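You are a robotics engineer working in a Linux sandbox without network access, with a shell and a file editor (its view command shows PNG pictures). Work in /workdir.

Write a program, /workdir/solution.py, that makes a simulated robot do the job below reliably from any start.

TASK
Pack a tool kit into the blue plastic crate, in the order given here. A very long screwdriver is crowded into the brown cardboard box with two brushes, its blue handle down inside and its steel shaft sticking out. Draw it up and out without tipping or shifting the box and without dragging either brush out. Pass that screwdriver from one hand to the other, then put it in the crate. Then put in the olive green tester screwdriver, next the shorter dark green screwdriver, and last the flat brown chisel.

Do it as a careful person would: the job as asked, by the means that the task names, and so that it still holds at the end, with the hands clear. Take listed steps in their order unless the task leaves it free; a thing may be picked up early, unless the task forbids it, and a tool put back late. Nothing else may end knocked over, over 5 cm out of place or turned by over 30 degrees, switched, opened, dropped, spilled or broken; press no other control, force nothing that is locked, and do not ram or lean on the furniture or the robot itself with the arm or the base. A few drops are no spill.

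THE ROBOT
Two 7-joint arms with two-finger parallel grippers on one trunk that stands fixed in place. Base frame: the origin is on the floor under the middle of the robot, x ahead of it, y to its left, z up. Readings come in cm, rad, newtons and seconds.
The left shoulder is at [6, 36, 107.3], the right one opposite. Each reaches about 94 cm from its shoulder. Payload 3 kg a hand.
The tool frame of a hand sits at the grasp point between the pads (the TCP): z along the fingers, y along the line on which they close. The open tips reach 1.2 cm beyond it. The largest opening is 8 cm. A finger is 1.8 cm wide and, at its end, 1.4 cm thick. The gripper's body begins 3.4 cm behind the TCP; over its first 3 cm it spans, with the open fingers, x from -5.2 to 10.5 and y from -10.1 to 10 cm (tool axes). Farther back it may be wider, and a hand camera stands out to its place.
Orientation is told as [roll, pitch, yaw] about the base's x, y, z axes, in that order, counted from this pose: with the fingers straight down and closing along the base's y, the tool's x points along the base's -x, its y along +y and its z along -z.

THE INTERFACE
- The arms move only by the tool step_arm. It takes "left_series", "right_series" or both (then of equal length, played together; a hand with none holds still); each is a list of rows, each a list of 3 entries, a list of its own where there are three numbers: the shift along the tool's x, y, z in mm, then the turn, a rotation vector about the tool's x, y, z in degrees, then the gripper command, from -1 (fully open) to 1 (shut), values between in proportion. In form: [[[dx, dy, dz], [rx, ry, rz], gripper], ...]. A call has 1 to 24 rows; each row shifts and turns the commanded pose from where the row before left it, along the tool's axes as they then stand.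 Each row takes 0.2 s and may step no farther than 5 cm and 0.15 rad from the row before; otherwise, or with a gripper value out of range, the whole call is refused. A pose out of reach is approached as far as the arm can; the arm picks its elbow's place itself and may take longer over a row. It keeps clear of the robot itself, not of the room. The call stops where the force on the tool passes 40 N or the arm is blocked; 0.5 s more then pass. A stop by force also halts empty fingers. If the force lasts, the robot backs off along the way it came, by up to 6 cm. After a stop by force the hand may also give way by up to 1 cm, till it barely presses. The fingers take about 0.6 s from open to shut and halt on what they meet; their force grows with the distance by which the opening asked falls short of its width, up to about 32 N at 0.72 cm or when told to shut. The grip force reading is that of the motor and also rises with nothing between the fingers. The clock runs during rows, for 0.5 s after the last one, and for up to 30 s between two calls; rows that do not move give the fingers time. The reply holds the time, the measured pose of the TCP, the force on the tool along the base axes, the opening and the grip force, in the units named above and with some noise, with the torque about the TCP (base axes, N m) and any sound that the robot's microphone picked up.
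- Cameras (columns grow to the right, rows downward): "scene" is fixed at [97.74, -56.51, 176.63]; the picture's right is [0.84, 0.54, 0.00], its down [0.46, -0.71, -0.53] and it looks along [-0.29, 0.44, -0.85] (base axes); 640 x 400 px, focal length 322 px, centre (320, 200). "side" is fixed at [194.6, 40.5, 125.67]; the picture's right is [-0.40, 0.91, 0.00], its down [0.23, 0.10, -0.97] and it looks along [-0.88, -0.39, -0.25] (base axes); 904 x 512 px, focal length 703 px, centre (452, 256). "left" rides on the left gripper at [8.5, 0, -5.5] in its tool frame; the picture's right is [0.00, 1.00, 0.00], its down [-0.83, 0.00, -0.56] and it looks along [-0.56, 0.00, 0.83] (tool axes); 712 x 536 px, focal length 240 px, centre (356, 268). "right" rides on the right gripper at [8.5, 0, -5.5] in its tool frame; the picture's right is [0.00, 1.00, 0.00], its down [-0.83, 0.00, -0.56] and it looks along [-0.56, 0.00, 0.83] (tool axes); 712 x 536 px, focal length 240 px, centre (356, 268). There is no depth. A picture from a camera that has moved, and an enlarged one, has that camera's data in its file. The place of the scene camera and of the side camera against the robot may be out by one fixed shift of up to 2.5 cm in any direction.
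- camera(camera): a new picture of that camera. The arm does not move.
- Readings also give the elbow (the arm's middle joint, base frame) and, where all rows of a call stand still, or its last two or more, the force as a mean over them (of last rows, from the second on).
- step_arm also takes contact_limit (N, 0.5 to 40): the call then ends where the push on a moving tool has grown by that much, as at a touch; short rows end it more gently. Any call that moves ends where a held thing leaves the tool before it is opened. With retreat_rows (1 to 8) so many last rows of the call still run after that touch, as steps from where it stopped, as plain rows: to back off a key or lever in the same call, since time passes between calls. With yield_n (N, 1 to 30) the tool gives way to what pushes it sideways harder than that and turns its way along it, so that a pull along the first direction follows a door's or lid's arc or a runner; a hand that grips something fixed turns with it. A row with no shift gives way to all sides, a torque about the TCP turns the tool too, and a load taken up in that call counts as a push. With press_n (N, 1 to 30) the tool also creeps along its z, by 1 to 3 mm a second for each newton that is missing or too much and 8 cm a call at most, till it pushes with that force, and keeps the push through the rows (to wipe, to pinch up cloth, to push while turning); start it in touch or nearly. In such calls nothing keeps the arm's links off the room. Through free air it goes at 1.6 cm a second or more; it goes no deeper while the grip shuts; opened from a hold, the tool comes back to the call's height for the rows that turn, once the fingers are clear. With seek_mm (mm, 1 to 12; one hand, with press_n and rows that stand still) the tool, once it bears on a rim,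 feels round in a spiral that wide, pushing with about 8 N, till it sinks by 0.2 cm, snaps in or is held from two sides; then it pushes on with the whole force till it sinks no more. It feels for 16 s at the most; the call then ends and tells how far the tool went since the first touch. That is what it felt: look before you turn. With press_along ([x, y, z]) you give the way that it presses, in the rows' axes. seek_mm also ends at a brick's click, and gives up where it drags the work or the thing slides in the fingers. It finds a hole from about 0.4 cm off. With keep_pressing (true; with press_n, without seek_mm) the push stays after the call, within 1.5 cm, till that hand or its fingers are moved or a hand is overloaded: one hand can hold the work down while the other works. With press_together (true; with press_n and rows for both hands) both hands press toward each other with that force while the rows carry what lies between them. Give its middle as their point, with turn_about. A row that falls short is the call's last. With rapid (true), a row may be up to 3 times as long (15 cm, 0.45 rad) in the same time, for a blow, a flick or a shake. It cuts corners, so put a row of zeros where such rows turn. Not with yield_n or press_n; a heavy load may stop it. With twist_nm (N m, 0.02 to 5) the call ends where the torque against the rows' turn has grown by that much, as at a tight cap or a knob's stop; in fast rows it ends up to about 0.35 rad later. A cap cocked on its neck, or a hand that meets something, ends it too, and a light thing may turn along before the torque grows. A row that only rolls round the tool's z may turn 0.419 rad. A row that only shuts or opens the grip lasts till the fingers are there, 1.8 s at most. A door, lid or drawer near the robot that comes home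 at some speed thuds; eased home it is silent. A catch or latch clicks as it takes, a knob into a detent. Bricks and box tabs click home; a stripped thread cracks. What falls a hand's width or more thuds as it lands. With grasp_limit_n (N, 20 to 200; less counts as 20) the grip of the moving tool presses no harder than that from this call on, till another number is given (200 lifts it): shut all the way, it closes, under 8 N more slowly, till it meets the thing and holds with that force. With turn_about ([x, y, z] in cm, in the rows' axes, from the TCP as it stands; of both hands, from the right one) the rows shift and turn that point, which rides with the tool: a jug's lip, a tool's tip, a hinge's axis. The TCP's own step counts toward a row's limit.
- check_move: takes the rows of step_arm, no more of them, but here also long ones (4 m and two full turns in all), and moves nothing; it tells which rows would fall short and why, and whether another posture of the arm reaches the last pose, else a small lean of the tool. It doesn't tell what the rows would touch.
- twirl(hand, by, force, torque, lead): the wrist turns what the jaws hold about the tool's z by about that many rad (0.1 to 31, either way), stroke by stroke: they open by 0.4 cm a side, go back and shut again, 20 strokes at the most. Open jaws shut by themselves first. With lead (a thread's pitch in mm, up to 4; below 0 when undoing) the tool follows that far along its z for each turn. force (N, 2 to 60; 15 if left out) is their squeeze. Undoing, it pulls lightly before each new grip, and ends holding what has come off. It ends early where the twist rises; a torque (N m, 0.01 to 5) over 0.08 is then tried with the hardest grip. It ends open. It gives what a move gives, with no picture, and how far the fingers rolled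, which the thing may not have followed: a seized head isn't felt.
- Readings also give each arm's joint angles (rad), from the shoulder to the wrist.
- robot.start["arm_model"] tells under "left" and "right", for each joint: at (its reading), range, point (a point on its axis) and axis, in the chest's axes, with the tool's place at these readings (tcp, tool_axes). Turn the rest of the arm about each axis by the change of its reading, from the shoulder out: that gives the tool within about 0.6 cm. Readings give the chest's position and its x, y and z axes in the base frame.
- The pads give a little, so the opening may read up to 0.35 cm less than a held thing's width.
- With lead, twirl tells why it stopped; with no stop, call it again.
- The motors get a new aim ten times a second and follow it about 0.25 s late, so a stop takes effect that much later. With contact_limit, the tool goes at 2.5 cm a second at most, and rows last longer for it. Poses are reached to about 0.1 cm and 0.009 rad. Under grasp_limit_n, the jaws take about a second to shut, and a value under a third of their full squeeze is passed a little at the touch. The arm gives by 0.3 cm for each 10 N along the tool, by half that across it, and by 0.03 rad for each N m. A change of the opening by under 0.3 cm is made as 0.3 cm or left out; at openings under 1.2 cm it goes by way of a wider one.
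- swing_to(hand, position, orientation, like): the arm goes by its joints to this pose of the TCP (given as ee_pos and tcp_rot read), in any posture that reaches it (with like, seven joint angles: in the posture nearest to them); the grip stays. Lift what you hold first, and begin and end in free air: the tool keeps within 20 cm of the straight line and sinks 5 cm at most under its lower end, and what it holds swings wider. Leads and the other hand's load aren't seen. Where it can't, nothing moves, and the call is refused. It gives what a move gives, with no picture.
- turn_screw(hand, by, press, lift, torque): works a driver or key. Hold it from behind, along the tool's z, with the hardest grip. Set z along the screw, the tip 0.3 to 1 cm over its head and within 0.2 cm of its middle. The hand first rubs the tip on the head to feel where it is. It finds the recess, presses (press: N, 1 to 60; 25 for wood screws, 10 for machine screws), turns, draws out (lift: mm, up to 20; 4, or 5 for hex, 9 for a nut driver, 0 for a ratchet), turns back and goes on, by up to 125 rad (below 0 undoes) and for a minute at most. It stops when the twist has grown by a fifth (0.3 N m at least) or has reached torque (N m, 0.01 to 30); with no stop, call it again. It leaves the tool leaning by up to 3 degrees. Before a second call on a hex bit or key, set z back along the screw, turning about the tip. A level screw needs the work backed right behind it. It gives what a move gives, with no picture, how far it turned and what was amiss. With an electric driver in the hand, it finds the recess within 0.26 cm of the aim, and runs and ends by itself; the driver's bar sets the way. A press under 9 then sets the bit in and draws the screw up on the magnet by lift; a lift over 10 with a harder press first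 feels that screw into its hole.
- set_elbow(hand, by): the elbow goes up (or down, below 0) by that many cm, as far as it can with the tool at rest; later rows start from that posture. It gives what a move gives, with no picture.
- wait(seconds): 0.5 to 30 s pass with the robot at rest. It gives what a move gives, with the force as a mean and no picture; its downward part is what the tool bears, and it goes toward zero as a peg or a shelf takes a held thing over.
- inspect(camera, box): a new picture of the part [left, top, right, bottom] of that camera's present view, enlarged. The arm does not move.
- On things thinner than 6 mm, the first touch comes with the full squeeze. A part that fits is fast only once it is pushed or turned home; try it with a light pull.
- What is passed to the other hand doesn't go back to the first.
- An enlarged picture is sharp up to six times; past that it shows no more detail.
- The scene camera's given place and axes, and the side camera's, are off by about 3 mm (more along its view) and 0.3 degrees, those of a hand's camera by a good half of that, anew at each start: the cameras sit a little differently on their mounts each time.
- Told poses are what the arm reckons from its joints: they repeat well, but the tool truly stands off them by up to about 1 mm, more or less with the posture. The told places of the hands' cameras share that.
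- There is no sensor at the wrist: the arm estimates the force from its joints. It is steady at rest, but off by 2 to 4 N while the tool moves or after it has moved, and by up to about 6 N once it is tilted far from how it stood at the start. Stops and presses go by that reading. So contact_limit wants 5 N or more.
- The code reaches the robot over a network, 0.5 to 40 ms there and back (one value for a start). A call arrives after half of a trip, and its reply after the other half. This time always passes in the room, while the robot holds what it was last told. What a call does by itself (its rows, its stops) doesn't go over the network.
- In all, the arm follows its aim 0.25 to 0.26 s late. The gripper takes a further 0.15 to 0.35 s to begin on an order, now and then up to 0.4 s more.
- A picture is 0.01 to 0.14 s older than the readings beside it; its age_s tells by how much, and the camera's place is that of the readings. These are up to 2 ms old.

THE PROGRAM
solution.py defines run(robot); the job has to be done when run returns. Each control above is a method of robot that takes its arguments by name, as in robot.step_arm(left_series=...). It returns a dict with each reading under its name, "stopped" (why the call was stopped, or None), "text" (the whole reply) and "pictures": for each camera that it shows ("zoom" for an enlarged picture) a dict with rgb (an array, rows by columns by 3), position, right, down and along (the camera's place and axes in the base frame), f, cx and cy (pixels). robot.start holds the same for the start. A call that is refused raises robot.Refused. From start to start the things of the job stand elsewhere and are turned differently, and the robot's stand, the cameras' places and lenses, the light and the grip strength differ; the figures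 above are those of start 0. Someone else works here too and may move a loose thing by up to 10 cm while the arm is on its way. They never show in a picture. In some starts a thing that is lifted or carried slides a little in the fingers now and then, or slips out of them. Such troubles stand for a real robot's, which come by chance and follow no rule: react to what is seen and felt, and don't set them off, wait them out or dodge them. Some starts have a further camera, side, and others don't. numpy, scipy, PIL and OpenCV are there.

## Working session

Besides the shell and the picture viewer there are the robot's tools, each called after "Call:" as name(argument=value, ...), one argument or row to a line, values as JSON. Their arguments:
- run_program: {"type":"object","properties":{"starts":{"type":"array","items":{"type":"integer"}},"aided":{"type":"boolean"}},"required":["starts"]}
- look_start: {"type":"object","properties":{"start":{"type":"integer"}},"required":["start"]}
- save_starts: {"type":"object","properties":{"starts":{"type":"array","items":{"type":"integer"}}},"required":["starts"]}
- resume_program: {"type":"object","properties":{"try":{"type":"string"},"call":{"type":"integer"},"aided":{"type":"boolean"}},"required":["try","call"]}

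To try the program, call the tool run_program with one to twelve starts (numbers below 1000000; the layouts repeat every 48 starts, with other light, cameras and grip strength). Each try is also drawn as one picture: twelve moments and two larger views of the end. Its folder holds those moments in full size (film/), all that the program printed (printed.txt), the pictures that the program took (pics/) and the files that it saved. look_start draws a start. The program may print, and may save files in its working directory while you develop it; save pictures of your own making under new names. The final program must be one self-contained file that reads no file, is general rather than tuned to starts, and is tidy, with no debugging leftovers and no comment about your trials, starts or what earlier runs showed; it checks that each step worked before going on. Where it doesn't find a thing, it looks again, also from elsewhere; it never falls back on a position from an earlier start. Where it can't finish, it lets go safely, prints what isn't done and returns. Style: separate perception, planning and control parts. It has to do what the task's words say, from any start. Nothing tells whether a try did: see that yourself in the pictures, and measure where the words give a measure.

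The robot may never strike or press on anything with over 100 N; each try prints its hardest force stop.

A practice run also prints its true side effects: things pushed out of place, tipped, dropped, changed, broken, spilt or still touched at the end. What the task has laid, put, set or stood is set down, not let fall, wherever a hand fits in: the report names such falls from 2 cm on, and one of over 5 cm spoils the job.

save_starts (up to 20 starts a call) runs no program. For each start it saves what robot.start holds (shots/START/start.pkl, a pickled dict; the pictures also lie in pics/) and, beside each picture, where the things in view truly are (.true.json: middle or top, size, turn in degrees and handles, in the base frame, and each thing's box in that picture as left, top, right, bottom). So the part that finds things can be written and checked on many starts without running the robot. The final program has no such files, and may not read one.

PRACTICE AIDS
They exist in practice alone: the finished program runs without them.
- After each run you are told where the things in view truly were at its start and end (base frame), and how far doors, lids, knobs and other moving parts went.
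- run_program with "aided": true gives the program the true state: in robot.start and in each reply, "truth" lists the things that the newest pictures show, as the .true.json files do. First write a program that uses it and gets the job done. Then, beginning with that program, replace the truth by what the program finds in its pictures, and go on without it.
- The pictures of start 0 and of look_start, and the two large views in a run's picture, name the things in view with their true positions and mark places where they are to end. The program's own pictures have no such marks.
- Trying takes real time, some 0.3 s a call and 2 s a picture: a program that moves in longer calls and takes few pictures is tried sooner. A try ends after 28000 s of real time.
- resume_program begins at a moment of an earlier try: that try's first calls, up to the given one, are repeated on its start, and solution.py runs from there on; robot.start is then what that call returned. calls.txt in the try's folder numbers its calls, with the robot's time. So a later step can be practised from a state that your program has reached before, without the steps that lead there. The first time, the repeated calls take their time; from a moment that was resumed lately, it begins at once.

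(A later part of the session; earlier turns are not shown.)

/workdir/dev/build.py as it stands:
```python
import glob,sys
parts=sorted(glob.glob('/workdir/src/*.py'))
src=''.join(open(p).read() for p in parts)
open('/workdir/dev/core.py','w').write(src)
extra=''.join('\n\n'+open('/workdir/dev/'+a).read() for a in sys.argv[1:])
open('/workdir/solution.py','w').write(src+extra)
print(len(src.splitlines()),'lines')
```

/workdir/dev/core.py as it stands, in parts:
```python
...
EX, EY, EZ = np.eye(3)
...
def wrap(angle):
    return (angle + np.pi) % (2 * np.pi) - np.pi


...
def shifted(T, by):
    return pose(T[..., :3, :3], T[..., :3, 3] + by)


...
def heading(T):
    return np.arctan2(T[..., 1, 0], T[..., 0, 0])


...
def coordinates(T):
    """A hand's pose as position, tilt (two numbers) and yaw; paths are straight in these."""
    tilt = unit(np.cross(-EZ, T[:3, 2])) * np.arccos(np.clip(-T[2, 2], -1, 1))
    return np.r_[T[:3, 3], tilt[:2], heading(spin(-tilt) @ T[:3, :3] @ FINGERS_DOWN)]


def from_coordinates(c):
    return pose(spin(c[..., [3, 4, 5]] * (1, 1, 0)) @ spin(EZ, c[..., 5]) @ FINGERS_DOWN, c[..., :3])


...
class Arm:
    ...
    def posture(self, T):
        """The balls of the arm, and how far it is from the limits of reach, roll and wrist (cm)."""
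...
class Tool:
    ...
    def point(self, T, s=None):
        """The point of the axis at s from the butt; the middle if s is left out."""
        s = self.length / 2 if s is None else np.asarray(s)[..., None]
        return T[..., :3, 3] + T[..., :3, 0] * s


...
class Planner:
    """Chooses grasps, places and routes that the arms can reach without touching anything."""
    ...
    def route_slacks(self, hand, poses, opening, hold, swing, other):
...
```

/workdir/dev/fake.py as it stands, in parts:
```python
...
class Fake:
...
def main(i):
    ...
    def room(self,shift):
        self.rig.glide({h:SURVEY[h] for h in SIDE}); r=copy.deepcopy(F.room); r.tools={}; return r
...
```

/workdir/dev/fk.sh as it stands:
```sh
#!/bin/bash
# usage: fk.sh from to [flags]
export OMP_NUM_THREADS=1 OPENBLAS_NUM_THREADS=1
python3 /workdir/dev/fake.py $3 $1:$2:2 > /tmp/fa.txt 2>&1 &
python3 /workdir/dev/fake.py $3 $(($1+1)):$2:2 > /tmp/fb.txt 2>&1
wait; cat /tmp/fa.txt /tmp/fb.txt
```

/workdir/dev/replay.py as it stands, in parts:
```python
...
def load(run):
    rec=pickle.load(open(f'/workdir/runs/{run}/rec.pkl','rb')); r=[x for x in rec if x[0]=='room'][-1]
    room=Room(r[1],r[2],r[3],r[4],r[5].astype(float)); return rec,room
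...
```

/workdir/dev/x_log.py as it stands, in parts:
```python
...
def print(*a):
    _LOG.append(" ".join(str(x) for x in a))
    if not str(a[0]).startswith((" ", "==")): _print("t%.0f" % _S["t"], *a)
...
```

```bash
cd /workdir; cat src/d_control.py; cat src/a_models.py
```

```text
# =============================================================================
# Control
# =============================================================================

class Rig:
    """Moves the arms, works the grippers and takes pictures; keeps the newest readings."""
    MOST_ROWS = 24
    TOUCH = 7.0

    def __init__(self, robot):
        self.robot, self.reading = robot, robot.start
        chest = pose(np.array(robot.start["chest axes"]).T, robot.start["chest position"])
        self.arms = {hand: Arm(hand, robot.start["arm_model"][hand], chest) for hand in SIDE}
        self.asked = {hand: FULL_OPENING for hand in SIDE}
        self.mishaps = []
        self.casts = dict.fromkeys((*SIDE, "scene"), 0.0)
        self.casts = {camera: colour_cast(self.view(camera, robot.start)) for camera in self.casts}
        self.first_views = {camera: self.view(camera, robot.start) for camera in self.casts}
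        self.first_poses = {hand: self.tcp(hand) for hand in SIDE}

    def tcp(self, hand):
        rot = Rotation.from_euler("xyz", self.reading[hand + "_tcp_rot"]).as_matrix()
        return pose(rot @ FINGERS_DOWN, self.reading[hand + "_ee_pos"])

    def opening(self, hand):
        return self.reading[hand + "_gripper_width"]

    def body(self, hand):
        return self.arms[hand].body(self.tcp(hand), self.opening(hand))

    def view(self, camera, reply):
        """A camera's picture in a reply, with the robot masked out."""
        pictures = reply["pictures"]
        view = View(pictures["zoom" if "zoom" in pictures else camera], self.casts[camera])
        for hand in SIDE:
            if hand == camera:
                view.blank_hand(self.tcp(hand), self.opening(hand))
            else:
                view.blank_balls(view.clear, self.body(hand) + (0, 0, 0, 0 if camera in SIDE else 2))
        return view

    def look(self, camera):
        return self.view(camera, self.robot.camera(camera=camera))

    def look_closely(self, hand, points):
        """A view from a hand's camera, enlarged to show the given points."""
        first, since = self.first_views[hand], self.first_poses[hand] @ inverse(self.tcp(hand))
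        size = np.array(first.size)
        pixels = np.clip(first.project(carry(since, points)), 0, size)
        extent = size * np.clip((np.ptp(pixels, axis=0) / size).max(), 0.17, 0.95)
        corner = np.clip((pixels.min(0) + pixels.max(0) - extent) / 2, 0, size - extent)
        box = np.r_[corner, corner + extent].astype(int).tolist()
        return self.view(hand, self.robot.inspect(camera=hand, box=box))

    def rows(self, hand, poses):
        """The rows that lead a hand from the first of the poses through the others."""
        steps = inverse(poses[:-1]) @ poses[1:]
        turns = Rotation.from_matrix(steps[:, :3, :3]).as_rotvec(degrees=True)
        grip = 1 - 2 * self.asked[hand] / FULL_OPENING
        return [[(10 * step[:3, 3]).tolist(), turn.tolist(), grip] for step, turn in zip(steps, turns)]

    def leg(self, hand, goal):
        """Coordinates of the hand as it stands and of a goal, less than a half turn apart."""
        start, goal = coordinates(self.tcp(hand)), coordinates(goal)
        goal[5] = start[5] + wrap(goal[5] - start[5])
        return start, goal

    def command(self, control, **arguments):
        """Calls a control of the robot and tells why it was stopped, if it was."""
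        try:
            self.reading = control(**arguments)
        except self.robot.Refused as refusal:
            raise Setback(f"a move was refused: {refusal}") from refusal
        return self.reading["stopped"]

    def send(self, series, **limits):
        return self.command(self.robot.step_arm, **{hand + "_series": rows for hand, rows in series.items()}, **limits)

    def stray(self, hand):
        """How far an elbow is from where the arm's model has it."""
        return np.linalg.norm(self.body(hand)[Arm.ELBOW, :3] - self.reading[hand + "_elbow"])

    def lift_elbow(self, hand):
        if self.stray(hand) > 6:
            with suppress(Setback):
                self.command(self.robot.set_elbow, hand=hand, by=30)

    def unwind(self, hand):
        """Rolls a hand to the middle of its last joint's range."""
        model = self.robot.start["arm_model"][hand]
        way = np.sign(np.dot(model["axis"][6], model["tool_axes"][2]))
        by = way * (np.mean(model["range"][6]) - self.reading[hand + "_joint angles"][6])
        self.glide({hand: self.tcp(hand) @ pose(spin(EZ, by))})

    def resume_posture(self, hand):
        """Takes an arm by its joints to the kind of posture that it started in; the hand ends where it is."""
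        like = [*self.robot.start[hand + "_joint angles"][:6], self.reading[hand + "_joint angles"][6]]
        self.command(self.robot.swing_to, hand=hand, position=self.reading[hand + "_ee_pos"],
                     orientation=self.reading[hand + "_tcp_rot"], like=like)

    def glide(self, goals, pace=1.0):
        """Takes one hand or both straight to their goals, easing in and out."""
        while True:
            legs = {hand: self.leg(hand, goal) for hand, goal in goals.items()}
            need = max(np.max(leg_size(*leg) / (3.0, 0.095)) for leg in legs.values()) / pace + 1
            parts = int(np.ceil(need / self.MOST_ROWS))
            t = np.linspace(0, 1, int(np.ceil(need / parts)) + 1)[:, None]
            poses = {hand: from_coordinates(a + (b - a) * t * t * (3 - 2 * t) / parts) for hand, (a, b) in legs.items()}
            stopped = self.send({hand: self.rows(hand, poses[hand]) for hand in goals})
            if stopped:
                raise Setback(f"a move was stopped: {stopped}")
            for hand in goals:
                distance, angle = gap(self.tcp(hand), poses[hand][-1])
                if distance > 1.5 or angle > 0.12:
                    raise Setback(f"the {hand} hand fell short")
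            if parts == 1:
                return

    def feel(self, hand, goal, step=0.5):
        """Takes a hand slowly toward a goal; tells why it stopped on the way, if it did."""
        a, b = self.leg(hand, goal)
        count = np.clip(np.ceil(np.max(leg_size(a, b) / (step, 0.05))), 1, self.MOST_ROWS)
        poses = from_coordinates(np.linspace(a, b, int(count) + 1))
        opening = self.opening(hand)
        stopped = self.send({hand: self.rows(hand, poses)}, contact_limit=self.TOUCH)
        if self.opening(hand) < 0.75 * opening and not self.asked[hand]:
            raise Setback(f"the {hand} hand lost what it held")
        return stopped

    def creep(self, hand, goal, tolerance=0.25):
        """Takes a hand slowly to a goal and tells whether it got there. A touch that holds it up
        twice running, farther from the goal than the tolerance, is a setback."""
        for _ in range(4):
            before = gap(self.tcp(hand), goal)[0]
            stopped = self.feel(hand, goal)
            left = gap(self.tcp(hand), goal)[0]
            if left < (0.25 if stopped else 0.5):
                return True
            if before - left < 0.5:
                break
        if left > tolerance:
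            self.mishaps.append(goal)
            raise Setback(f"the {hand} hand was held up {left:.1f} cm short")
        return False

    def touch_down(self, hand, goal, early=0.0):
        """Brings a hand down to where it should touch; tells how much higher it did, or None."""
        if self.creep(hand, shifted(goal, 0.9 * EZ), early) and not self.feel(hand, shifted(goal, -1.5 * EZ), 0.1):
            return None
        return self.tcp(hand)[2, 3] - goal[2, 3]

    def pinch(self, hand, width, tolerance):
        """Shuts the fingers on a thing of a known width. They stop short at first, so as not to
        squeeze something thinner; if the width is wrong, they open again and that is a setback."""
        opening = self.asked[hand]
        for stage in (max(width - 0.8, 0), 0):
            self.grip(hand, stage)
            found = self.opening(hand)
            if not -0.45 < found - width < tolerance + 2 * (stage > 0):
                self.grip(hand, opening)
                raise Setback(f"the {hand} hand closed to {found:.1f} cm, not to {width:.1f} cm")

    def grip(self, hand, opening):
        self.asked[hand] = float(np.clip(opening, 0, FULL_OPENING))
        self.send({hand: self.rows(hand, np.array([self.tcp(hand)] * 2))})
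"""Packs a tool kit into the blue crate with two arms.

Parts: geometry and models, perception, planning, control, and the job itself.
Lengths are in cm, angles in rad, poses are 4x4 matrices in the base frame.
"""
import itertools
from collections import Counter, defaultdict
from contextlib import suppress
from dataclasses import astuple, dataclass, replace

import cv2
import numpy as np
from scipy import ndimage, spatial
from scipy.sparse import csgraph
from scipy.spatial.transform import Rotation

# =============================================================================
# Geometry and models
# =============================================================================

EX, EY, EZ = np.eye(3)
FINGERS_DOWN = np.diag([-1.0, 1.0, -1.0])
OTHER = {"left": "right", "right": "left"}
SIDE = {"left": 1.0, "right": -1.0}

CRATE_SIZE = np.array([40.0, 30.0, 17.0])
CRATE_WALL = 1.9
CRATE_FLOOR = 1.2
BOX_SIZE = np.array([17.0, 13.0, 15.0])
BOX_WALL = 0.5

FULL_OPENING = 8.0
TIP_REACH = 1.2
PAD_HALF_WIDTH = 0.9
PAD_THICKNESS = 1.4
CAMERA_PLACE = np.array([8.5, 0.0, -5.5])
CAMERA_AIM = np.array([-0.56, 0.0, 0.83])


class Setback(Exception):
    """A step did not work; the job may look again and retry it."""


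class Halt(Exception):
    """The job cannot go on."""


def dot(a, b):
    return np.einsum("...k,...k->...", a, b)[..., None]


def unit(v):
    return v / np.maximum(np.sqrt(dot(v, v)), 1e-9)


def wrap(angle):
    return (angle + np.pi) % (2 * np.pi) - np.pi


def spin(axis, angle=1.0):
    """Rotation matrices about an axis, or from rotation vectors."""
    vec = np.asarray(axis, float) * np.asarray(angle, float)[..., None]
    return Rotation.from_rotvec(vec.reshape(-1, 3)).as_matrix().reshape(vec.shape + (3,))


def pose(rot=np.eye(3), pos=(0.0, 0.0, 0.0)):
    rot, pos = np.asarray(rot, float), np.asarray(pos, float)
    out = np.zeros(np.broadcast_shapes(rot.shape[:-2], pos.shape[:-1]) + (4, 4))
    out[..., :3, :3], out[..., :3, 3], out[..., 3, 3] = rot, pos, 1.0
    return out


def shifted(T, by):
    return pose(T[..., :3, :3], T[..., :3, 3] + by)


def inverse(T):
    return np.linalg.inv(T)


def carry(T, points):
    """Points (m, 3) of the frame(s) T, told in the outer frame."""
    return points @ np.swapaxes(T[..., :3, :3], -1, -2) + T[..., None, :3, 3]


def heading(T):
    return np.arctan2(T[..., 1, 0], T[..., 0, 0])


def gap(A, B):
    """Distance and angle between two poses."""
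    turn = Rotation.from_matrix(A[:3, :3].T @ B[:3, :3]).magnitude()
    return np.linalg.norm(A[:3, 3] - B[:3, 3]), turn


def hand_pose(pos, yaw=0.0, pitch=0.0):
    return pose(spin(EZ, yaw) @ spin(EY, pitch) @ FINGERS_DOWN, pos)


def coordinates(T):
    """A hand's pose as position, tilt (two numbers) and yaw; paths are straight in these."""
    tilt = unit(np.cross(-EZ, T[:3, 2])) * np.arccos(np.clip(-T[2, 2], -1, 1))
    return np.r_[T[:3, 3], tilt[:2], heading(spin(-tilt) @ T[:3, :3] @ FINGERS_DOWN)]


def from_coordinates(c):
    return pose(spin(c[..., [3, 4, 5]] * (1, 1, 0)) @ spin(EZ, c[..., 5]) @ FINGERS_DOWN, c[..., :3])


def leg_size(a, b):
    """The distance and, at most, the angle between two sets of coordinates."""
    step = b - a
    turn = np.linalg.norm(step[..., 3:5], axis=-1) + np.abs(step[..., 5])
    return np.stack([np.linalg.norm(step[..., :3], axis=-1), turn], -1)


def combinations(*axes):
    """Every combination of the values, as one flat array for each axis."""
    return [g.ravel() for g in np.meshgrid(*axes, indexing="ij")]


def corners(low, high):
    return np.array(list(itertools.product(*zip(low, high))), float)


def chain(a, b, radius, step=None):
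    """Balls (x, y, z, radius) that fill a rod from a to b."""
    a, b = np.asarray(a, float), np.asarray(b, float)
    count = int(np.ceil(np.linalg.norm(b - a) / (step or max(radius, 0.8)))) + 1
    return np.c_[np.linspace(a, b, count), np.full(count, radius)]


def finger_balls():
    """The shut fingers, in the tool frame."""
    balls = []
    for side, x in itertools.product((-1, 1), (-0.3, 0.3)):
        balls.append(chain((x, side * 0.7, 0.5), (x, side * 0.7, -0.6), 0.7, 1.1))
        balls.append(chain((x, side * 1.4, -1.5), (x, side * 1.9, -3.0), 0.8, 1.6))
    return np.vstack(balls)


def palm_balls():
    """The gripper's body, its camera and the flange, in the tool frame."""
    balls = [chain((0, -8, z), (0, 8, z), 2.3) for z in (-5.8, -8.2, -10.6)]
    balls += [chain((0, -4, z), (0, 4, z), 3.1) for z in (-6.7, -9.0)]
    for x in (-1.0, 1.0):
        balls.append(chain((x, -9, -4.6), (x, 9, -4.6), 1.2, 1.5))
        for y in (-1.0, 1.0):
            balls.append(chain((x, 9.1 * y, -6.0), (x, 9.1 * y, -11.7), 1.2, 1.5))
        balls.append(chain((-4.2, x, -5.3), (-4.2, x, -7.6), 1.05))
    balls.append(chain((8.7, 0, -5.8), (8.8, 0, -6.4), 2.0))
    balls.append(chain((7.0, 0, -7.2), (3.0, 0, -9.2), 0.9, 1.5))
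    balls.append(chain((0, -6.8, -13), (0, 6.8, -13), 2.7))
    balls.append(chain((0, 0, -13.2), (0, 0, -24), 4.7, 2.7))
    return np.vstack(balls)


FINGERS = len(finger_balls())
HAND = np.vstack([finger_balls(), palm_balls()])


def hand_balls(opening):
    """The fingers, then the palm, in the tool frame."""
    spread = np.zeros(HAND.shape)
    spread[:FINGERS, 1] = np.sign(HAND[:FINGERS, 1]) / 2
    return HAND + spread * np.asarray(opening)[..., None, None]


def place_balls(T, balls):
    """Balls (m, 4) of the frame(s) T, told in the outer frame."""
    mapping = np.zeros(T.shape[:-2] + (5, 4))
    mapping[..., [0, 1, 2, 4], :3], mapping[..., 3, 3] = np.swapaxes(T[..., :3, :], -1, -2), 1.0
    return np.concatenate([balls, np.ones_like(balls[..., :1])], -1) @ mapping


def fingertip_depth(rot, opening):
    """How far the fingertips reach below the TCP when the hand is turned by rot."""
    x, y, z = np.moveaxis(rot[..., 2, :], -1, 0)
    return PAD_HALF_WIDTH * np.abs(x) + (opening / 2 + PAD_THICKNESS) * np.abs(y) - TIP_REACH * z


class Arm:
    """The posture that an arm takes, with its elbow up, for poses of its hand."""
    FOLDED = 34.0
    ELBOW = -4

    def __init__(self, hand, model, chest):
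        points = carry(chest, np.array(model["point"]))
        axes = np.array(model["axis"]) @ chest[:3, :3].T
        tcp = chest @ pose(np.array(model["tool_axes"]).T, model["tcp"])
        self.inward = SIDE[hand]
        self.shoulder, elbow, wrist = points[[1, 3, 4]]
        self.upper, self.fore = np.linalg.norm([elbow - self.shoulder, wrist - elbow], axis=1)
        self.crank = np.arccos(abs(unit(wrist - elbow) @ axes[4]))
        x, y, z = (wrist - tcp[:3, 3]) @ tcp[:3, :3]
        self.back, self.aside = -z, np.hypot(x, y)
        low, high = model["range"][6]
        way = np.sign(axes[6] @ tcp[:3, 2])
        self.roll_middle = np.arctan2(y, x) - way * ((low + high) / 2 - model["at"][6])
        self.roll_range = (high - low) / 2

    def posture(self, T):
        """The balls of the arm, and how far it is from the limits of reach, roll and wrist (cm)."""
        z = T[..., :3, 2]
        neck = T[..., :3, 3] - z * self.back
        forearm = line = unit(neck - self.shoulder)
        flex = np.inf
        for _ in range(4):
            lead = forearm + 0.1 * line
            offset = unit(z * dot(lead, z) - lead)
            wrist = neck + offset * self.aside
            span = np.linalg.norm(wrist - self.shoulder, axis=-1, keepdims=True)
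            line = (wrist - self.shoulder) / span
            up = unit(EZ - line * line[..., 2:])
            bend = np.arccos(np.clip((self.fore ** 2 + span ** 2 - self.upper ** 2) / (2 * self.fore * span), -1, 1))
            forearm = line * np.cos(bend + self.crank) - up * np.sin(bend + self.crank)
            flex = np.minimum(flex, dot(np.cross(z, forearm), np.cross(line, up)))
        elbow = wrist - self.fore * (line * np.cos(bend) - up * np.sin(bend))
        hinge = np.cross(offset, z)
        bulge = hinge * self.inward
        roll = np.arctan2(dot(offset, T[..., :3, 1]), dot(offset, T[..., :3, 0]))
        limits = np.concatenate([np.minimum(2 * (self.upper + self.fore - span), (span - self.FOLDED) / 4),
                                 10 * (self.roll_range - np.abs(wrap(roll - self.roll_middle))) - 1.5,
                                 10 * flex - 2.3], -1)
        rods = ((neck, wrist, 4.8, 4), (wrist - bulge * 0.8, wrist + bulge * 8, 4.9, 5),
                (wrist + bulge * 8 - forearm * 4, wrist + bulge * 5 - forearm * 18, 4.7, 4),
                (wrist - forearm * 20, wrist - forearm * 34, 6.2, 4), (elbow, self.shoulder, 9.0, 4))
        centres = np.concatenate([np.linspace(a, np.broadcast_to(b, a.shape), n, axis=-2) for a, b, _, n in rods], -2)
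        radii = np.concatenate([np.full(n, radius) for _, _, radius, n in rods])
        return np.concatenate([centres, np.broadcast_to(radii[:, None], centres.shape[:-1] + (1,))], -1), limits

    def body(self, T, opening=FULL_OPENING):
        """The balls of the hand and the arm."""
        return np.concatenate([place_balls(T, hand_balls(opening)), self.posture(T)[0]], -2)


@dataclass(frozen=True)
class Tool:
    """A tool of the kit. Its frame sits on its axis at the butt, x toward the tip."""
    name: str
    colour: str
    profile: tuple      # (distance from the butt, half width)
    handle: float       # length of the coloured part
    lying: float        # height of the butt's axis when the tool lies
    slope: float        # dip of the axis toward the tip when it lies
    balance: float      # distance of the centre of mass from the butt
    grips: tuple        # stretches (from, to, width) at which it may be held
    flat: bool = False

    @property
    def length(self):
        return self.profile[-1][0]

    def radius(self, s):
        return np.interp(s, *zip(*self.profile))

    def grip_near(self, s):
        """The nearest place to s at which the tool may be held, and its width there."""
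        start, end, width = np.array(self.grips).T
        stretch = np.searchsorted((end[:-1] + start[1:]) / 2, s)
        return np.clip(s, start[stretch], end[stretch]), width[stretch]

    def imbalance(self, s):
        """A cost for holding the tool at s; far from its centre of mass it sags between the fingers."""
        lever = np.abs(s - self.balance)
        return 4 * (lever / self.length) ** 2 + (lever / 9) ** 4

    def distance(self, T, points):
        """Signed distance of points to the tool at the pose T."""
        x, y, z = local_axes(points, T)
        s = np.clip(x, 0, self.length)
        return np.sqrt((x - s) ** 2 + y * y + z * z) - self.radius(s)

    def balls(self):
        s = np.linspace(0, self.length, int(self.length / 0.9))
        r = np.full_like(s, self.lying) if self.flat else self.radius(s)
        s = np.clip(s, r, self.length - r)
        offsets = (-1, 1) if self.flat else (0,)
        return np.vstack([np.c_[s, k * (self.radius(s) - r), 0 * s, r] for k in offsets])

    def lying_at(self, middle, yaw, level):
        """The pose of the tool lying on a level with its middle over (x, y)."""
        rot = spin(EZ, yaw) @ spin(EY, self.slope)
        butt = np.asarray(middle)[..., :2] - rot[..., :2, 0] * self.length / 2
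        return pose(rot, np.concatenate([butt, np.full_like(butt[..., :1], level + self.lying)], -1))

    def point(self, T, s=None):
        """The point of the axis at s from the butt; the middle if s is left out."""
        s = self.length / 2 if s is None else np.asarray(s)[..., None]
        return T[..., :3, 3] + T[..., :3, 0] * s


LONG = Tool("long screwdriver", "blue",
            ((0, 1.05), (0.5, 1.52), (1.3, 1.52), (2.0, 1.15), (6.8, 1.55), (7.9, 1.05),
             (8.9, 1.2), (9.4, 0.95), (9.8, 0.7), (9.9, 0.33), (36.8, 0.33)),
            9.4, 1.65, 0.035, 11.0, ((2.4, 5.9, 2.9), (12.0, 28.0, 0.65)))
TESTER = Tool("tester screwdriver", "olive",
              ((0, 0.42), (0.3, 0.68), (4.6, 0.7), (5.2, 0.46), (5.9, 0.56), (6.4, 0.3),
               (6.5, 0.18), (11.8, 0.18)), 6.4, 0.71, 0.0, 4.0, ((1.5, 4.2, 1.35),))
SHORT = Tool("short screwdriver", "green",
             ((0, 0.45), (0.3, 0.72), (4.0, 0.76), (4.6, 0.5), (5.2, 0.62), (5.6, 0.35),
              (5.7, 0.17), (10.2, 0.17)), 5.6, 0.76, 0.0, 3.3, ((1.4, 3.6, 1.45),))
CHISEL = Tool("chisel", "brown", ((0, 1.05), (10.2, 1.05)), 10.2, 0.55, 0.0, 5.1,
              ((3.0, 7.2, 2.15),), flat=True)
KIT = (LONG, TESTER, SHORT, CHISEL)


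@dataclass
class Hold:
    """A tool in a hand; grip is the tool's pose in the hand's frame."""
    hand: str
    tool: Tool
    grip: np.ndarray

    @property
    def place(self):
        """How far from the butt the fingers hold the tool."""
        return -dot(self.grip[..., :3, 3], self.grip[..., :3, 0])[..., 0]

    @property
    def width(self):
        return self.tool.grip_near(self.place)[1]

    @property
    def lever(self):
        """How far the tool's farther end is from the fingers."""
        return np.maximum(self.place, self.tool.length - self.place)

    def balls(self, tcp, swing=0.0):
        """The tool's balls, swollen by what a swing about the fingers would sweep."""
        balls = place_balls(tcp @ self.grip, self.tool.balls())
        if swing:
            balls[..., 3] += swing * np.linalg.norm(balls[..., :3] - tcp[..., None, :3, 3], axis=-1)
        return balls

    def ends(self):
        return self.tool.point(self.grip, [0, self.tool.length])


def local_axes(points, T):
    """The x, y and z of points in the frame T."""
    local = T[:3, :3].T @ points.reshape(-1, 3).T - (T[:3, 3] @ T[:3, :3])[:, None]
    return local.astype(np.float32).reshape((3,) + points.shape[:-1])


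def corner_distance(a, b):
    """Signed distance to the region in which two signed distances are both negative."""
    return np.sqrt(np.maximum(a, 0) ** 2 + np.maximum(b, 0) ** 2) + np.minimum(np.maximum(a, b), 0)


def block_distance(points, T, size, wall=np.inf):
    """Signed distance to a block that stands on the origin of T, or to its four walls."""
    x, y, z = local_axes(points, T)
    x, y = np.abs(x) - float(size[0] / 2), np.abs(y) - float(size[1] / 2)
    return corner_distance(np.maximum(corner_distance(x, y), -np.maximum(x, y) - wall), z - float(size[2]))


def within(points, T, size, margin=0.0):
    """Whether points lie over the footprint of a block."""
    x, y, _ = local_axes(points, T)
    return (np.abs(x) < size[0] / 2 + margin) & (np.abs(y) < size[1] / 2 + margin)


class Room:
    """What is known of the bench and of the things on it."""
    CELL = 0.6

    def __init__(self, level, outline, crate, box, clutter):
        self.level, self.outline, self.crate, self.box = level, outline, crate, box
        self.tools = {}
        self.origin = np.array([*outline.min(0) - 5, level])
        self.set_clutter(clutter)

    def set_clutter(self, points):
        """Enters the points that fill all other things, and works out the distances to them."""
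        shape = np.ceil(np.array([*np.ptp(self.outline, axis=0) + 10, 50]) / self.CELL).astype(int)
        free = np.ones(shape, bool)
        cells = np.round((points - self.origin) / self.CELL).astype(int)
        free[tuple(cells[((cells > 0) & (cells < shape - 1)).all(1)].T)] = False
        self.clutter, self.field = points, np.full(shape, 99, np.float32)
        if not free.all():
            self.field[:] = ndimage.distance_transform_edt(free, self.CELL)

    def clutter_distance(self, points):
        cells = (local_axes(points, pose(pos=self.origin)) / self.CELL + 0.5).astype(int)
        return self.field.take(np.ravel_multi_index(cells, self.field.shape, mode="clip"))

    def distance(self, points):
        """Distance to the crate's walls, the box and the clutter."""
        out = np.minimum(self.clutter_distance(points), block_distance(points, self.crate, CRATE_SIZE, CRATE_WALL))
        if self.box is not None:
            out = np.minimum(out, block_distance(points, self.box, BOX_SIZE))
        return out

    def over_box(self, points, margin=0.0):
        return self.box is not None and within(points, self.box, BOX_SIZE, margin)

    def box_contents(self):
        """Points of the things that stick out of the box."""
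        return self.clutter[self.over_box(self.clutter, 8) & (self.clutter[:, 2] > self.level + BOX_SIZE[2])]

    def relevel(self, by):
        """Raises the bench with all that is on it."""
        self.level += by
        self.origin[2] += by
        for T in (self.crate, self.box, *self.tools.values()):
            if T is not None:
                T[2, 3] += by

    def move_crate(self, T):
        """Puts the crate at a new pose, with the tools that are in it."""
        for tool, lying in self.tools.items():
            if self.in_crate(tool.point(lying)):
                self.tools[tool] = T @ inverse(self.crate) @ lying
        self.crate = T

    def tool_distance(self, points, but):
        """Distance to the tools that lie about, all but one."""
        out = np.full(points.shape[:-1], 99.0)
        for tool, T in self.tools.items():
            if tool is not but:
                out = np.minimum(out, tool.distance(T, points))
        return out

    def in_crate(self, points):
        return within(points, self.crate, CRATE_SIZE, -CRATE_WALL / 2)

    def floor(self, points):
        """Height of the surface under the points."""
        return self.level + CRATE_FLOOR * self.in_crate(points)

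    def inland(self, points):
        """How far the points lie inside the bench's edge."""
        edges = unit(np.roll(self.outline, -1, 0) - self.outline)
        normals = np.c_[-edges[:, 1], edges[:, 0]]
        return (points[..., :2] @ normals.T - (self.outline * normals).sum(1)).min(-1)
```

```bash
cd /workdir; python3 dev/build.py x_log.py; time dev/fk.sh 42 48
```

```text
2301 lines
 42 ok   falls 0.2 0.2 0.4 0.3 hand 1.2 arm 2.8 load 1.7 other 2.6 reach 2.5 shoves 1 grasps 6 t250 cpu33
 44 ok   falls 1.3 2.0 1.4 1.6 hand 0.8 arm 0.9 load 1.0 other 4.2 reach 1.2 shoves 0 grasps 7 t257 cpu32
 46 ok   falls 0.4 0.3 0.3 1.0 hand 1.7 arm 2.6 load 2.3 other 2.4 reach 2.8 shoves 0 grasps 5 t214 cpu21
 43 FAIL falls 0.2 99.0 99.0 99.0 hand 1.0 arm 2.9 load 2.9 other 15.1 reach 1.6 shoves 1 grasps 1 t98 cpu115 
      Setback: there is no clear route for the right hand. 
      Stopped: the long screwdriver could not be packed. 
      Not packed: long screwdriver, tester screwdriver, short screwdriver, chisel.
 45 ok   falls 0.5 0.1 0.2 0.6 hand 0.8 arm 2.8 load 1.4 other 4.2 reach 1.4 shoves 0 grasps 5 t223 cpu19
 47 ok   falls 0.4 0.2 -0.1 0.0 hand 1.1 arm 2.8 load 1.8 other 4.0 reach 2.2 shoves 0 grasps 6 t236 cpu21
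real	2m36.365s
user	4m0.731s
sys	0m1.708s
```

```bash
cd /workdir; cat dev/fake.py; sed -n 308,330p src/c_planning.py; cat dev/t_43.py
```

```text
"""Kinematic stand-in for the robot; perception is stubbed with the truth. usage: fake.py [-v] [-t] layouts"""
import sys,time,pickle,copy,traceback
sys.path.insert(0,'/workdir/dev')
import core
from t_plan import *
ARGS=sys.argv[1:]; V='-v' in ARGS; TROUBLE='-t' in ARGS
class Fake:
    class Refused(Exception): pass
    def __init__(s,i,seed):
        s.P,s.room=setup(i%48); s.start=pickle.load(open(f'/workdir/shots/{i%48}/start.pkl','rb')); s.rng=np.random.default_rng(seed)
        s.T={h:hand_pose(s.start[h+'_ee_pos']) for h in SIDE}; s.w={h:8. for h in SIDE}; s.T0=dict(s.T)
        s.held={}; s.falls={}; s.log=[]; s.worst={'hand':99,'arm':99,'load':99,'other':99,'reach':99}; s.n=0; s.t=0; s.moved=set(); s.last=0
    def note(s,*a):
        s.log.append(' '.join(map(str,a)))
        if V: print('   ',*a)
    def reply(s,stopped=None):
        r={'stopped':stopped,'pictures':{},'t':s.t}
        for h in SIDE:
            r[h+'_ee_pos']=s.T[h][:3,3].copy(); r[h+'_tcp_rot']=Rotation.from_matrix(s.T[h][:3,:3]@FINGERS_DOWN).as_euler('xyz'); r[h+'_gripper_width']=s.w[h]
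            r[h+'_elbow']=s.P.arms[h].posture(s.T[h])[0][-4,:3]
        return r
    def pic(s,c):
        p=dict(s.start['pictures'][c])
        if c in SIDE:
            M=s.T[c]@inverse(s.T0[c]); p['position']=carry(M,np.array([p['position']],float))[0]
            for k in ('right','down','along'): p[k]=M[:3,:3]@p[k]
        return p
    def camera(s,camera): return dict(s.reply(),pictures={camera:s.pic(camera)})
    def inspect(s,camera,box): return dict(s.reply(),pictures={'zoom':s.pic(camera)})
    def set_elbow(s,hand,by): return s.reply()
    def swing_to(s,hand,position,orientation,like=None):
        s.T[hand]=pose(Rotation.from_euler('xyz',orientation).as_matrix()@FINGERS_DOWN,position); return s.reply()
    def drop(s,h,why):
        hold=s.held.pop(h); tool=hold.tool
        if any(o.tool is tool for o in s.held.values()): return
        T=s.T[h]@hold.grip; mid=tool.point(T); fl=s.room.floor(mid)
        fall=tool.point(T,tool.balance)[2]-(fl+tool.lying-tool.slope*tool.balance); yaw=heading(T)
        for k in range(200):
            j=(fall>4)*(1+k/10); L=tool.lying_at(mid+s.rng.normal(0,j*1.2,3),yaw+s.rng.normal(0,0.3*j),0); L=tool.lying_at(tool.point(L),heading(L),s.room.floor(tool.point(L)))
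            if not j or s.P.clearance(place_balls(L,tool.balls()))>0: break
        s.room.tools[tool]=L; s.falls[tool]=fall
        s.note(why,tool.name,h,'fall %.1f'%fall,'crate' if s.room.in_crate(tool.point(L)) else 'bench')
    def close(s,h,want=0.):
        cands=[(t,T) for t,T in s.room.tools.items()]+[(o.tool,s.T[o.hand]@o.grip) for o in s.held.values() if o.hand!=h]
        for tool,T in cands:
            G=inverse(s.T[h])@T; a=-dot(G[:3,3],G[:3,0])[0]; p=tool.point(G,a)
            if 0<a<tool.length and abs(p[1])<s.w[h]/2 and np.hypot(p[0],p[2])<1.6 and want<tool.grip_near(a)[1]:
                d=unit(G[:3,0]*(1,0,1)); ax=np.cross(G[:3,0],d); R=spin(unit(ax),np.arcsin(np.linalg.norm(ax)))
                G=pose(R,p*(1,0,1))@shifted(G,-p)
                s.held[h]=Hold(h,tool,G); s.room.tools.pop(tool,None); s.w[h]=float(tool.grip_near(a)[1]); s.note('grasp',tool.name,h,'%.1f'%a); return
        s.w[h]=want
        if want==0: s.note('empty grasp')
    def shove(s,balls,way):
        for tool,L in list(s.room.tools.items()):
            for _ in range(60):
                d=tool.distance(L,balls[:,:3])-balls[:,3]; k=d.argmin()
                if d[k]>-0.02: break
                a=np.clip((balls[k,:3]-L[:3,3])@L[:3,0],0,tool.length); p=tool.point(L,a); n=unit((p-balls[k,:3])*(1,1,0)); c=tool.point(L,tool.balance)
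                rho2=(tool.handle/3)**2; r=np.cross(EZ,p-c)[:2]; M=np.eye(2)+np.outer(r,r)/rho2; w=unit(way*(1,1,0))[:2]
                f=np.linalg.solve(M,w); t=np.array([-n[1],n[0]]); fn,ft=f@n[:2],f@t
                if fn<=0 or abs(ft)>0.9*fn: f=n[:2]+0.9*np.sign(ft)*t*(fn>0)
                f=f*min(-d[k],0.05)/max((M@f)@n[:2],0.1*np.linalg.norm(M@f))
                L=pose(spin(EZ,f@r/rho2),c+np.r_[f,0])@shifted(L,-c)
                for _ in range(5):
                    b=place_balls(L,tool.balls()); dd=s.room.distance(b[:,:3])-b[:,3]+0.3; k=dd.argmin()
                    if dd[k]>0: break
                    n=unit(np.array([s.room.distance(b[k:k+1,:3]+e*0.1)[0]-s.room.distance(b[k:k+1,:3]-e*0.1)[0] for e in (EX,EY,0*EZ)])); c=tool.point(L,tool.balance)
                    m=np.cross(b[k,:3]-c,n)[2]; g=-dd[k]/(1+m*m/rho2); L=pose(spin(EZ,g*m/rho2),c+g*n)@shifted(L,-c)
                s.room.tools[tool]=L
                if not s.log or not s.log[-1].startswith('shove'): s.note('shove',tool.name)
    def step_arm(s,left_series=None,right_series=None,contact_limit=None):
        s.n+=1; series={h:r for h,r in (('left',left_series),('right',right_series)) if r}; s.t+=0.5
        for k in range(len(next(iter(series.values())))):
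            s.t+=0.2
            for h,rows in series.items():
                assert len(rows)<=24; sh,tu,g=rows[k]; assert np.linalg.norm(sh)<=50 and np.linalg.norm(tu)<=8.59 and -1<=g<=1,(sh,tu,g)
                T=s.T[h]@pose(spin(np.radians(tu)),np.array(sh)/10); want=(1-g)*4
                arm,lim=s.P.arms[h].posture(T); s.worst['reach']=min(s.worst['reach'],lim[0])
                low=T[2,3]-fingertip_depth(T[:3,:3],s.w[h])-s.room.floor(T[:3,3])
                if h in s.held: low=min(low,s.P.headroom(s.held[h].balls(T))+0.3)
                if low<-0.05 and T[2,3]<s.T[h][2,3]:
                    if not contact_limit: s.note('RAM')
                    return s.reply('contact')
                if lim[0]<-1 : s.note('out of reach'); continue
                s.T[h]=T
                if h in s.held and want>s.w[h]: s.drop(h,'release')
                if h not in s.held:
                    if want<s.w[h]-1e-6 and want<2.5: s.close(h,want)
                    else: s.w[h]=want
                body=place_balls(T,hand_balls(s.w[h]))
                if h not in s.held and s.w[h]>7.9: s.shove(body[:FINGERS],T[:3,:3]@np.array(sh))
                for key,v in (('hand',s.P.clearance(body)),('arm',s.P.clearance(arm)),('load',s.P.clearance(s.held[h].balls(T)) if h in s.held else 99),('other',separation(np.vstack([body,arm]),s.P.arms[OTHER[h]].body(s.T[OTHER[h]],s.w[OTHER[h]])))):
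                    s.worst[key]=min(s.worst[key],v)
                if TROUBLE:
                    if h in s.held and len(s.held)==1 and np.linalg.norm(sh)>1 and s.rng.random()<0.003:
                        s.drop(h,'SLIP'); s.w[h]=0.; return s.reply('the held thing left the tool')
                    for tool,L in list(s.room.tools.items()):
                        if tool not in s.moved and h not in s.held and np.linalg.norm(tool.point(L,tool.balance)-T[:3,3])<7:
                            s.moved.add(tool)
                            if s.rng.random()<0.15 and not s.room.in_crate(tool.point(L)):
                                for _ in range(50):
                                    a=s.rng.uniform(0,6.28); M=shifted(L,s.rng.uniform(4,10)*np.array([np.cos(a),np.sin(a),0])); b=place_balls(M,tool.balls())
                                    if s.P.clearance(b)>0.5 and s.room.inland(b).min()>1 and s.P.tool_clearance(b,tool)>0.5: s.room.tools[tool]=M; s.note('MOVED',tool.name); break
        return s.reply()
def main(i):
    F=Fake(i,i)
    def room(self,shift):
        self.rig.glide({h:SURVEY[h] for h in SIDE}); r=copy.deepcopy(F.room); r.tools={}; return r
    def sight(views,room,tool,centre,span):
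        T=F.room.tools.get(tool)
        return [Sighting(T.copy(),0.7,0.7,1.)] if T is not None and (np.abs(tool.point(T)-centre)[:2]<span).all() else []
    core.Job.survey_from=room; core.sight_tool=sight
    core.sight_again=lambda v,room,tool,T: sight([v],room,tool,tool.point(T),17)
    def lying(view,mask,room,tool,T):
        L=F.room.tools.get(tool)
        there=L is not None and np.linalg.norm(tool.point(L)-tool.point(T))<1.5
        return Sighting(L.copy() if there else T,0.7*there,0.7*there,1.)
    core.fit_lying=lying
    core.sight_held=lambda v,hold,tcp: Sighting(tcp@F.held[hold.hand].grip if hold.hand in F.held else tcp,0.7,0.7,1.)
    core.seek_crate=lambda v,T,*a,**k:(T.copy(),0.8); core.follow_crate=lambda *a:None
    out=[]; core.print=lambda *a:(out.append(' '.join(map(str,a))),V and print(*a))
    t0=time.time()
    try: core.run(F)
    except Exception: out.append('CRASH '+traceback.format_exc()[-600:])
    ok=[t in F.room.tools and F.room.in_crate(t.point(F.room.tools[t])) for t in KIT]
    print('%3d'%i,'ok  ' if all(ok) and max(F.falls.values())<5 else 'FAIL','falls',' '.join('%.1f'%F.falls.get(t,99) for t in KIT),' '.join('%s %.1f'%kv for kv in F.worst.items()),'shoves',sum(l.startswith('shove') for l in F.log),'grasps',sum(l.startswith('grasp') for l in F.log),'t%.0f cpu%.0f'%(F.t,time.time()-t0),
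          *['\n      '+l for l in dict.fromkeys(out) if 'is in the crate' not in l and not (TROUBLE and ('left the tool' in l or 'lost what' in l or 'closed to 0' in l))],*['\n      '+l for l in dict.fromkeys(F.log) if l[:3] in('RAM','out') or (l[:4]=='SLIP' and 'crate' in l)],flush=True)
if __name__=='__main__':
    for a in ARGS:
        if a[0]!='-':
            for i in (range(*map(int,a.split(':'))) if ':' in a else [int(a)]): main(i)
                      self.clearance(pushed) - min(self.clearance(lying), 0), self.tool_clearance(pushed, tool) + 0.5,
                      self.room.inland(pushed).min(-1) / 2 - 0.5, gain - 0.5)
        cost += 0.5 * lean(start) ** 2 + nudge.way[2] ** 2 + 0.1 * nudge.way[3] + self.wariness(start)
        return cost + tool.imbalance(np.clip(nudge.way[0], 0, tool.length)) - 0.8 * gain

    def nudge(self, hands, tool, T):
        """The best way to push a tool to where a hand has more room for it."""
        bounds = [(-tool.length / 3, tool.length * 4 / 3), (-1, 1), (-0.6, 0.6), (2, 7), (-np.pi, np.pi),
                  (-0.9, 0.9), (-0.4, 0.4)]
        found = [(*optimise(lambda p: self.nudge_cost(Nudge(hand, tool, p), T), bounds, self.rng, 4.0), hand)
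                 for hand in hands]
        way, price, hand = min(found, key=lambda option: option[1])
        if price > 90:
            raise Setback(f"there is no clear way to take the {tool.name} or to push it")
        return Nudge(hand, tool, way)

    # ---- setting down -------------------------------------------------------

    def berth(self, hold, frame, p):
        """The berth for a place (x, y in a frame), heading, roll, dip and gap; and the tool's fall."""
        x, y, yaw, roll, dip, gap_left = p
        tool, gap_left = hold.tool, np.maximum(gap_left, 0)
        rot = spin(EZ, yaw) @ spin(EY, tool.slope + dip) @ spin(EX, roll)
import sys,time; from replay import *
from t_plan import setup,desc
rec,room=load(sys.argv[1])
P0,room0=setup(int(sys.argv[2]))
room.tools={t:t.lying_at(t.point(T),heading(T),room.level) for t,T in room0.tools.items()}
room.set_clutter(true_clutter(room))
P=Planner(P0.arms,room); T=room.tools[LONG]
grips=P.stowing_grips('left',LONG); other=P.arms['left'].body(PARKING['left'])
for dx in (0,1,2,3,4):
    X=LONG.lying_at(LONG.point(T)-EX*dx*0.6,heading(T)+dx/30,room.level); room.tools[LONG]=X
    try: pick,price=P.pick('right',LONG,X,P.MEETING_BOUNDS,lambda h,p:P.meeting_cost(h,grips,p))
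    except Setback as e: print(e); continue
    tcp,hold=pick.grasp(X,room.level); tcp=shifted(tcp,LIFT*EZ); del room.tools[LONG]
    print(dx,pick.way,'%.1f'%price,grips[1].min())
    for k in range(3):
        g,t,taken=P.meet(hold,grips,tcp); t0=time.time()
        try:
            r=P.route('right',tcp,g,2.9,hold,other)
            cs=[coordinates(x) for x in [tcp]+r]
            for a,b in zip(cs,cs[1:]): b[5]=a[5]+wrap(b[5]-a[5])
            ps=from_coordinates(np.vstack([np.linspace(a,b,20) for a,b in zip(cs,cs[1:])]))
            print('   ',[c[:3].round().tolist() for c in cs],'load %.1f hand %.1f'%(P.clearance(hold.balls(ps)).min(),P.clearance(place_balls(ps,hand_balls(2.9))).min()),'%.1fs'%(time.time()-t0))
        except Setback as e: print('   ',e,time.time()-t0)
```

```bash
cd /workdir; time python3 dev/fake.py -v 43 2>&1 | cut -c1-220 | head -70; ls shots/43/pics
```

```text
    shove long screwdriver
    grasp long screwdriver right 4.7
Setback: there is no clear route for the right hand.
Setback: there is no clear route for the right hand.
Setback: there is no clear route for the right hand.
Setback: there is no clear route for the right hand.
Setback: there is no clear route for the right hand.
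Setback: there is no clear route for the right hand.
Stopped: the long screwdriver could not be packed.
Not packed: long screwdriver, tester screwdriver, short screwdriver, chisel.
    release long screwdriver right fall 0.2 bench
 43 FAIL falls 0.2 99.0 99.0 99.0 hand 1.0 arm 2.9 load 2.9 other 15.1 reach 1.6 shoves 1 grasps 1 t98 cpu131 
      Setback: there is no clear route for the right hand. 
      Stopped: the long screwdriver could not be packed. 
      Not packed: long screwdriver, tester screwdriver, short screwdriver, chisel.
000_left.json
000_left.png
000_left.true.json
000_right.json
000_right.png
000_right.true.json
000_scene.json
000_scene.png
000_scene.true.json
000_side.json
000_side.png
000_side.true.json
real	2m11.638s
user	2m40.806s
sys	0m0.660s
```

View /workdir/shots/43/pics/000_scene.png

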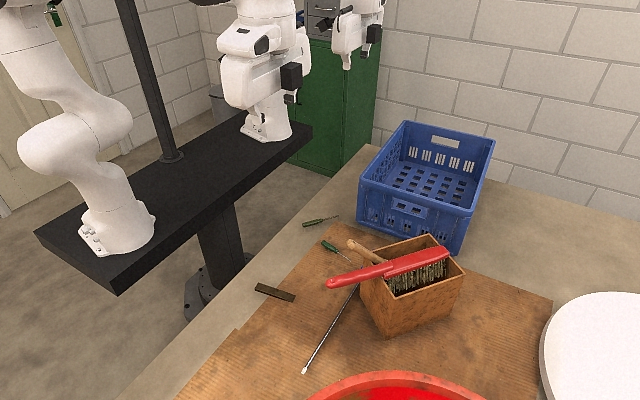

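```bash
cd /workdir; cat > dev/t_r.py <<'EOF'
import sys,pickle; sys.argv=['x']
import fake,core
from fake import *
class Stop(Exception): pass
orig=core.Planner.route
def route(self,hand,start,goal,opening,hold,other):
    try: return orig(self,hand,start,goal,opening,hold,other)
    except core.Setback:
        pickle.dump((self,hand,start,goal,opening,hold,other),open('/tmp/route.pkl','wb')); sys.exit()
core.Planner.route=route
fake.main(43)
EOF
dev/py dev/t_r.py; cat > dev/t_r2.py <<'EOF'
import pickle; from core import *
np.set_printoptions(precision=1,suppress=True,linewidth=160)
P,hand,start,goal,opening,hold,other=pickle.load(open('/tmp/route.pkl','rb'))
print(coordinates(start),coordinates(goal),hold.place); print(P.room.box[:3,3],heading(P.room.box),P.room.crate[:3,3],heading(P.room.crate))
print(hold.tool.point(start@hold.grip,[0,36.8]),hold.tool.point(goal@hold.grip,[0,36.8]))
for sw in (0.2,0.1,0): print(P.route_slacks(hand,np.stack([start,goal]),opening,hold,sw,other))
for dz in range(0,40,4): print(dz,P.route_slacks(hand,shifted(start,dz*EZ)[None],opening,hold,0.1,other))
EOF
dev/py dev/t_r2.py
```

```text
[ 62.6 -17.9  80.   -0.1  -0.2  -0.6] [ 50.7 -13.4 101.    0.3   0.9   1.4] 4.687740111140276
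[ 83.3 -17.9  75. ] 0.9075712110370513 [74.7 21.8 75. ] -1.53588974175501
[[ 58.7 -15.2  80.1]
 [ 88.7 -36.5  78.9]] [[ 50.3 -18.  101. ]
 [ 53.3  18.6 101. ]]
[[ 3.8  6.5  1.   6.5 10.5  6.2 -2.8 -3.8 32.5  3.2 48.3]
 [ 5.8 23.   6.2  8.7 13.  19.8  3.5 18.3 26.2 18.9 26.3]]
[[ 3.8  6.5  1.   6.5 10.5  6.2 -0.4 -0.6 32.5  3.5 48.3]
 [ 5.8 23.   6.2  8.7 13.  19.8  6.6 19.4 26.2 18.9 29.5]]
[[ 3.8  6.5  1.   6.5 10.5  6.2  1.9  2.4 32.5  3.9 48.3]
 [ 5.8 23.   6.2  8.7 13.  19.8  7.7 19.4 26.2 18.9 32.6]]
0 [[ 3.8  6.5  1.   6.5 10.5  6.2 -0.4 -0.6 32.5  3.5 48.3]]
4 [[ 3.6  7.   1.7  6.5 12.  10.2 -0.4  3.4 32.5  6.7 48.1]]
8 [[ 3.6  7.4  2.4  6.6 13.9 14.2 -0.4  7.4 32.5 10.3 48. ]]
12 [[ 3.6  7.7  3.1  6.7 16.6 18.2 -2.8 11.4 32.5 14.1 47.9]]
16 [[ 3.7  8.   3.9  8.3 19.7 22.2 -2.1 15.4 32.5 18.  47.9]]
20 [[ 3.9  8.2  4.5 10.  22.7 26.2  0.5 19.4 32.5 21.9 47.7]]
24 [[ 4.2  8.4  5.2 11.7 26.  30.2  3.7 23.4 32.5 25.8 46.7]]
28 [[ 4.5  8.6  5.7 14.2 26.  34.2  7.7 27.4 32.5 29.8 45.3]]
32 [[ 5.   8.8  6.3 17.3 26.  38.2 11.9 31.4 32.5 33.7 44.1]]
36 [[ 5.4  9.   6.7 20.3 26.  42.2 15.4 35.4 32.5 37.7 43.1]]
```

```bash
cd /workdir; cat >> dev/t_r2.py <<'EOF'
a,b=coordinates(start),coordinates(goal)
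turn=wrap(b[5]-a[5])
for t in (turn, turn - np.copysign(2 * np.pi, turn)):
    e=np.r_[b[:5],a[5]+t]; print(t,P.arms[hand].posture(from_coordinates(np.linspace(a,e,90)))[1].min(0))
b[5]=a[5]+turn
for seq in ([a,a+(0,0,26,0,0,0),b],[a,a+(-7,-7,3,0,0,0),a+(-7,-7,22,0,0,0),b],[a,a+(-7,-7,3,0,0,0),a+(-7,-7,22,0,0,0),b+(0,0,8,0,0,0),b]):
    for p,q in zip(seq,seq[1:]): print(P.route_slacks(hand,from_coordinates(np.linspace(p,q,40)),opening,hold,0,other).min(0))
    print()
EOF
dev/py dev/t_r2.py | tail -15
```

```text
36 [[ 5.4  9.   6.7 20.3 26.  42.2 15.4 35.4 32.5 37.7 43.1]]
1.988888185415445 [3.8 6.5 1. ]
-4.294297121764141 [ 3.8 -4.2  1. ]
[ 3.6  6.5  1.   6.5 10.5  6.2 -1.3  2.4 32.5  3.9 46. ]
[ 4.4  8.5  5.5  8.2 13.  19.8 -2.2 10.1 26.2 18.2 32.6]

[ 1.5  6.5  0.1  6.5 10.4  6.2  1.9  2.4 25.5  3.9 48.3]
[ 1.4  6.8  0.1 10.6 15.   9.2  0.   5.4 25.5  5.2 48.6]
[ 1.9  9.1  4.3  7.9 13.  19.8 -3.7  9.1 24.2 14.1 32.6]

[ 1.5  6.5  0.1  6.5 10.4  6.2  1.9  2.4 25.5  3.9 48.3]
[ 1.4  6.8  0.1 10.6 15.   9.2  0.   5.4 25.5  5.2 48.6]
[ 1.9  9.1  4.3 12.3 20.3 27.8 -1.5 13.6 24.2 17.6 28.1]
[ 5.8 23.   5.8  8.7 13.  19.8  7.7 19.4 26.2 18.9 28.1]
```

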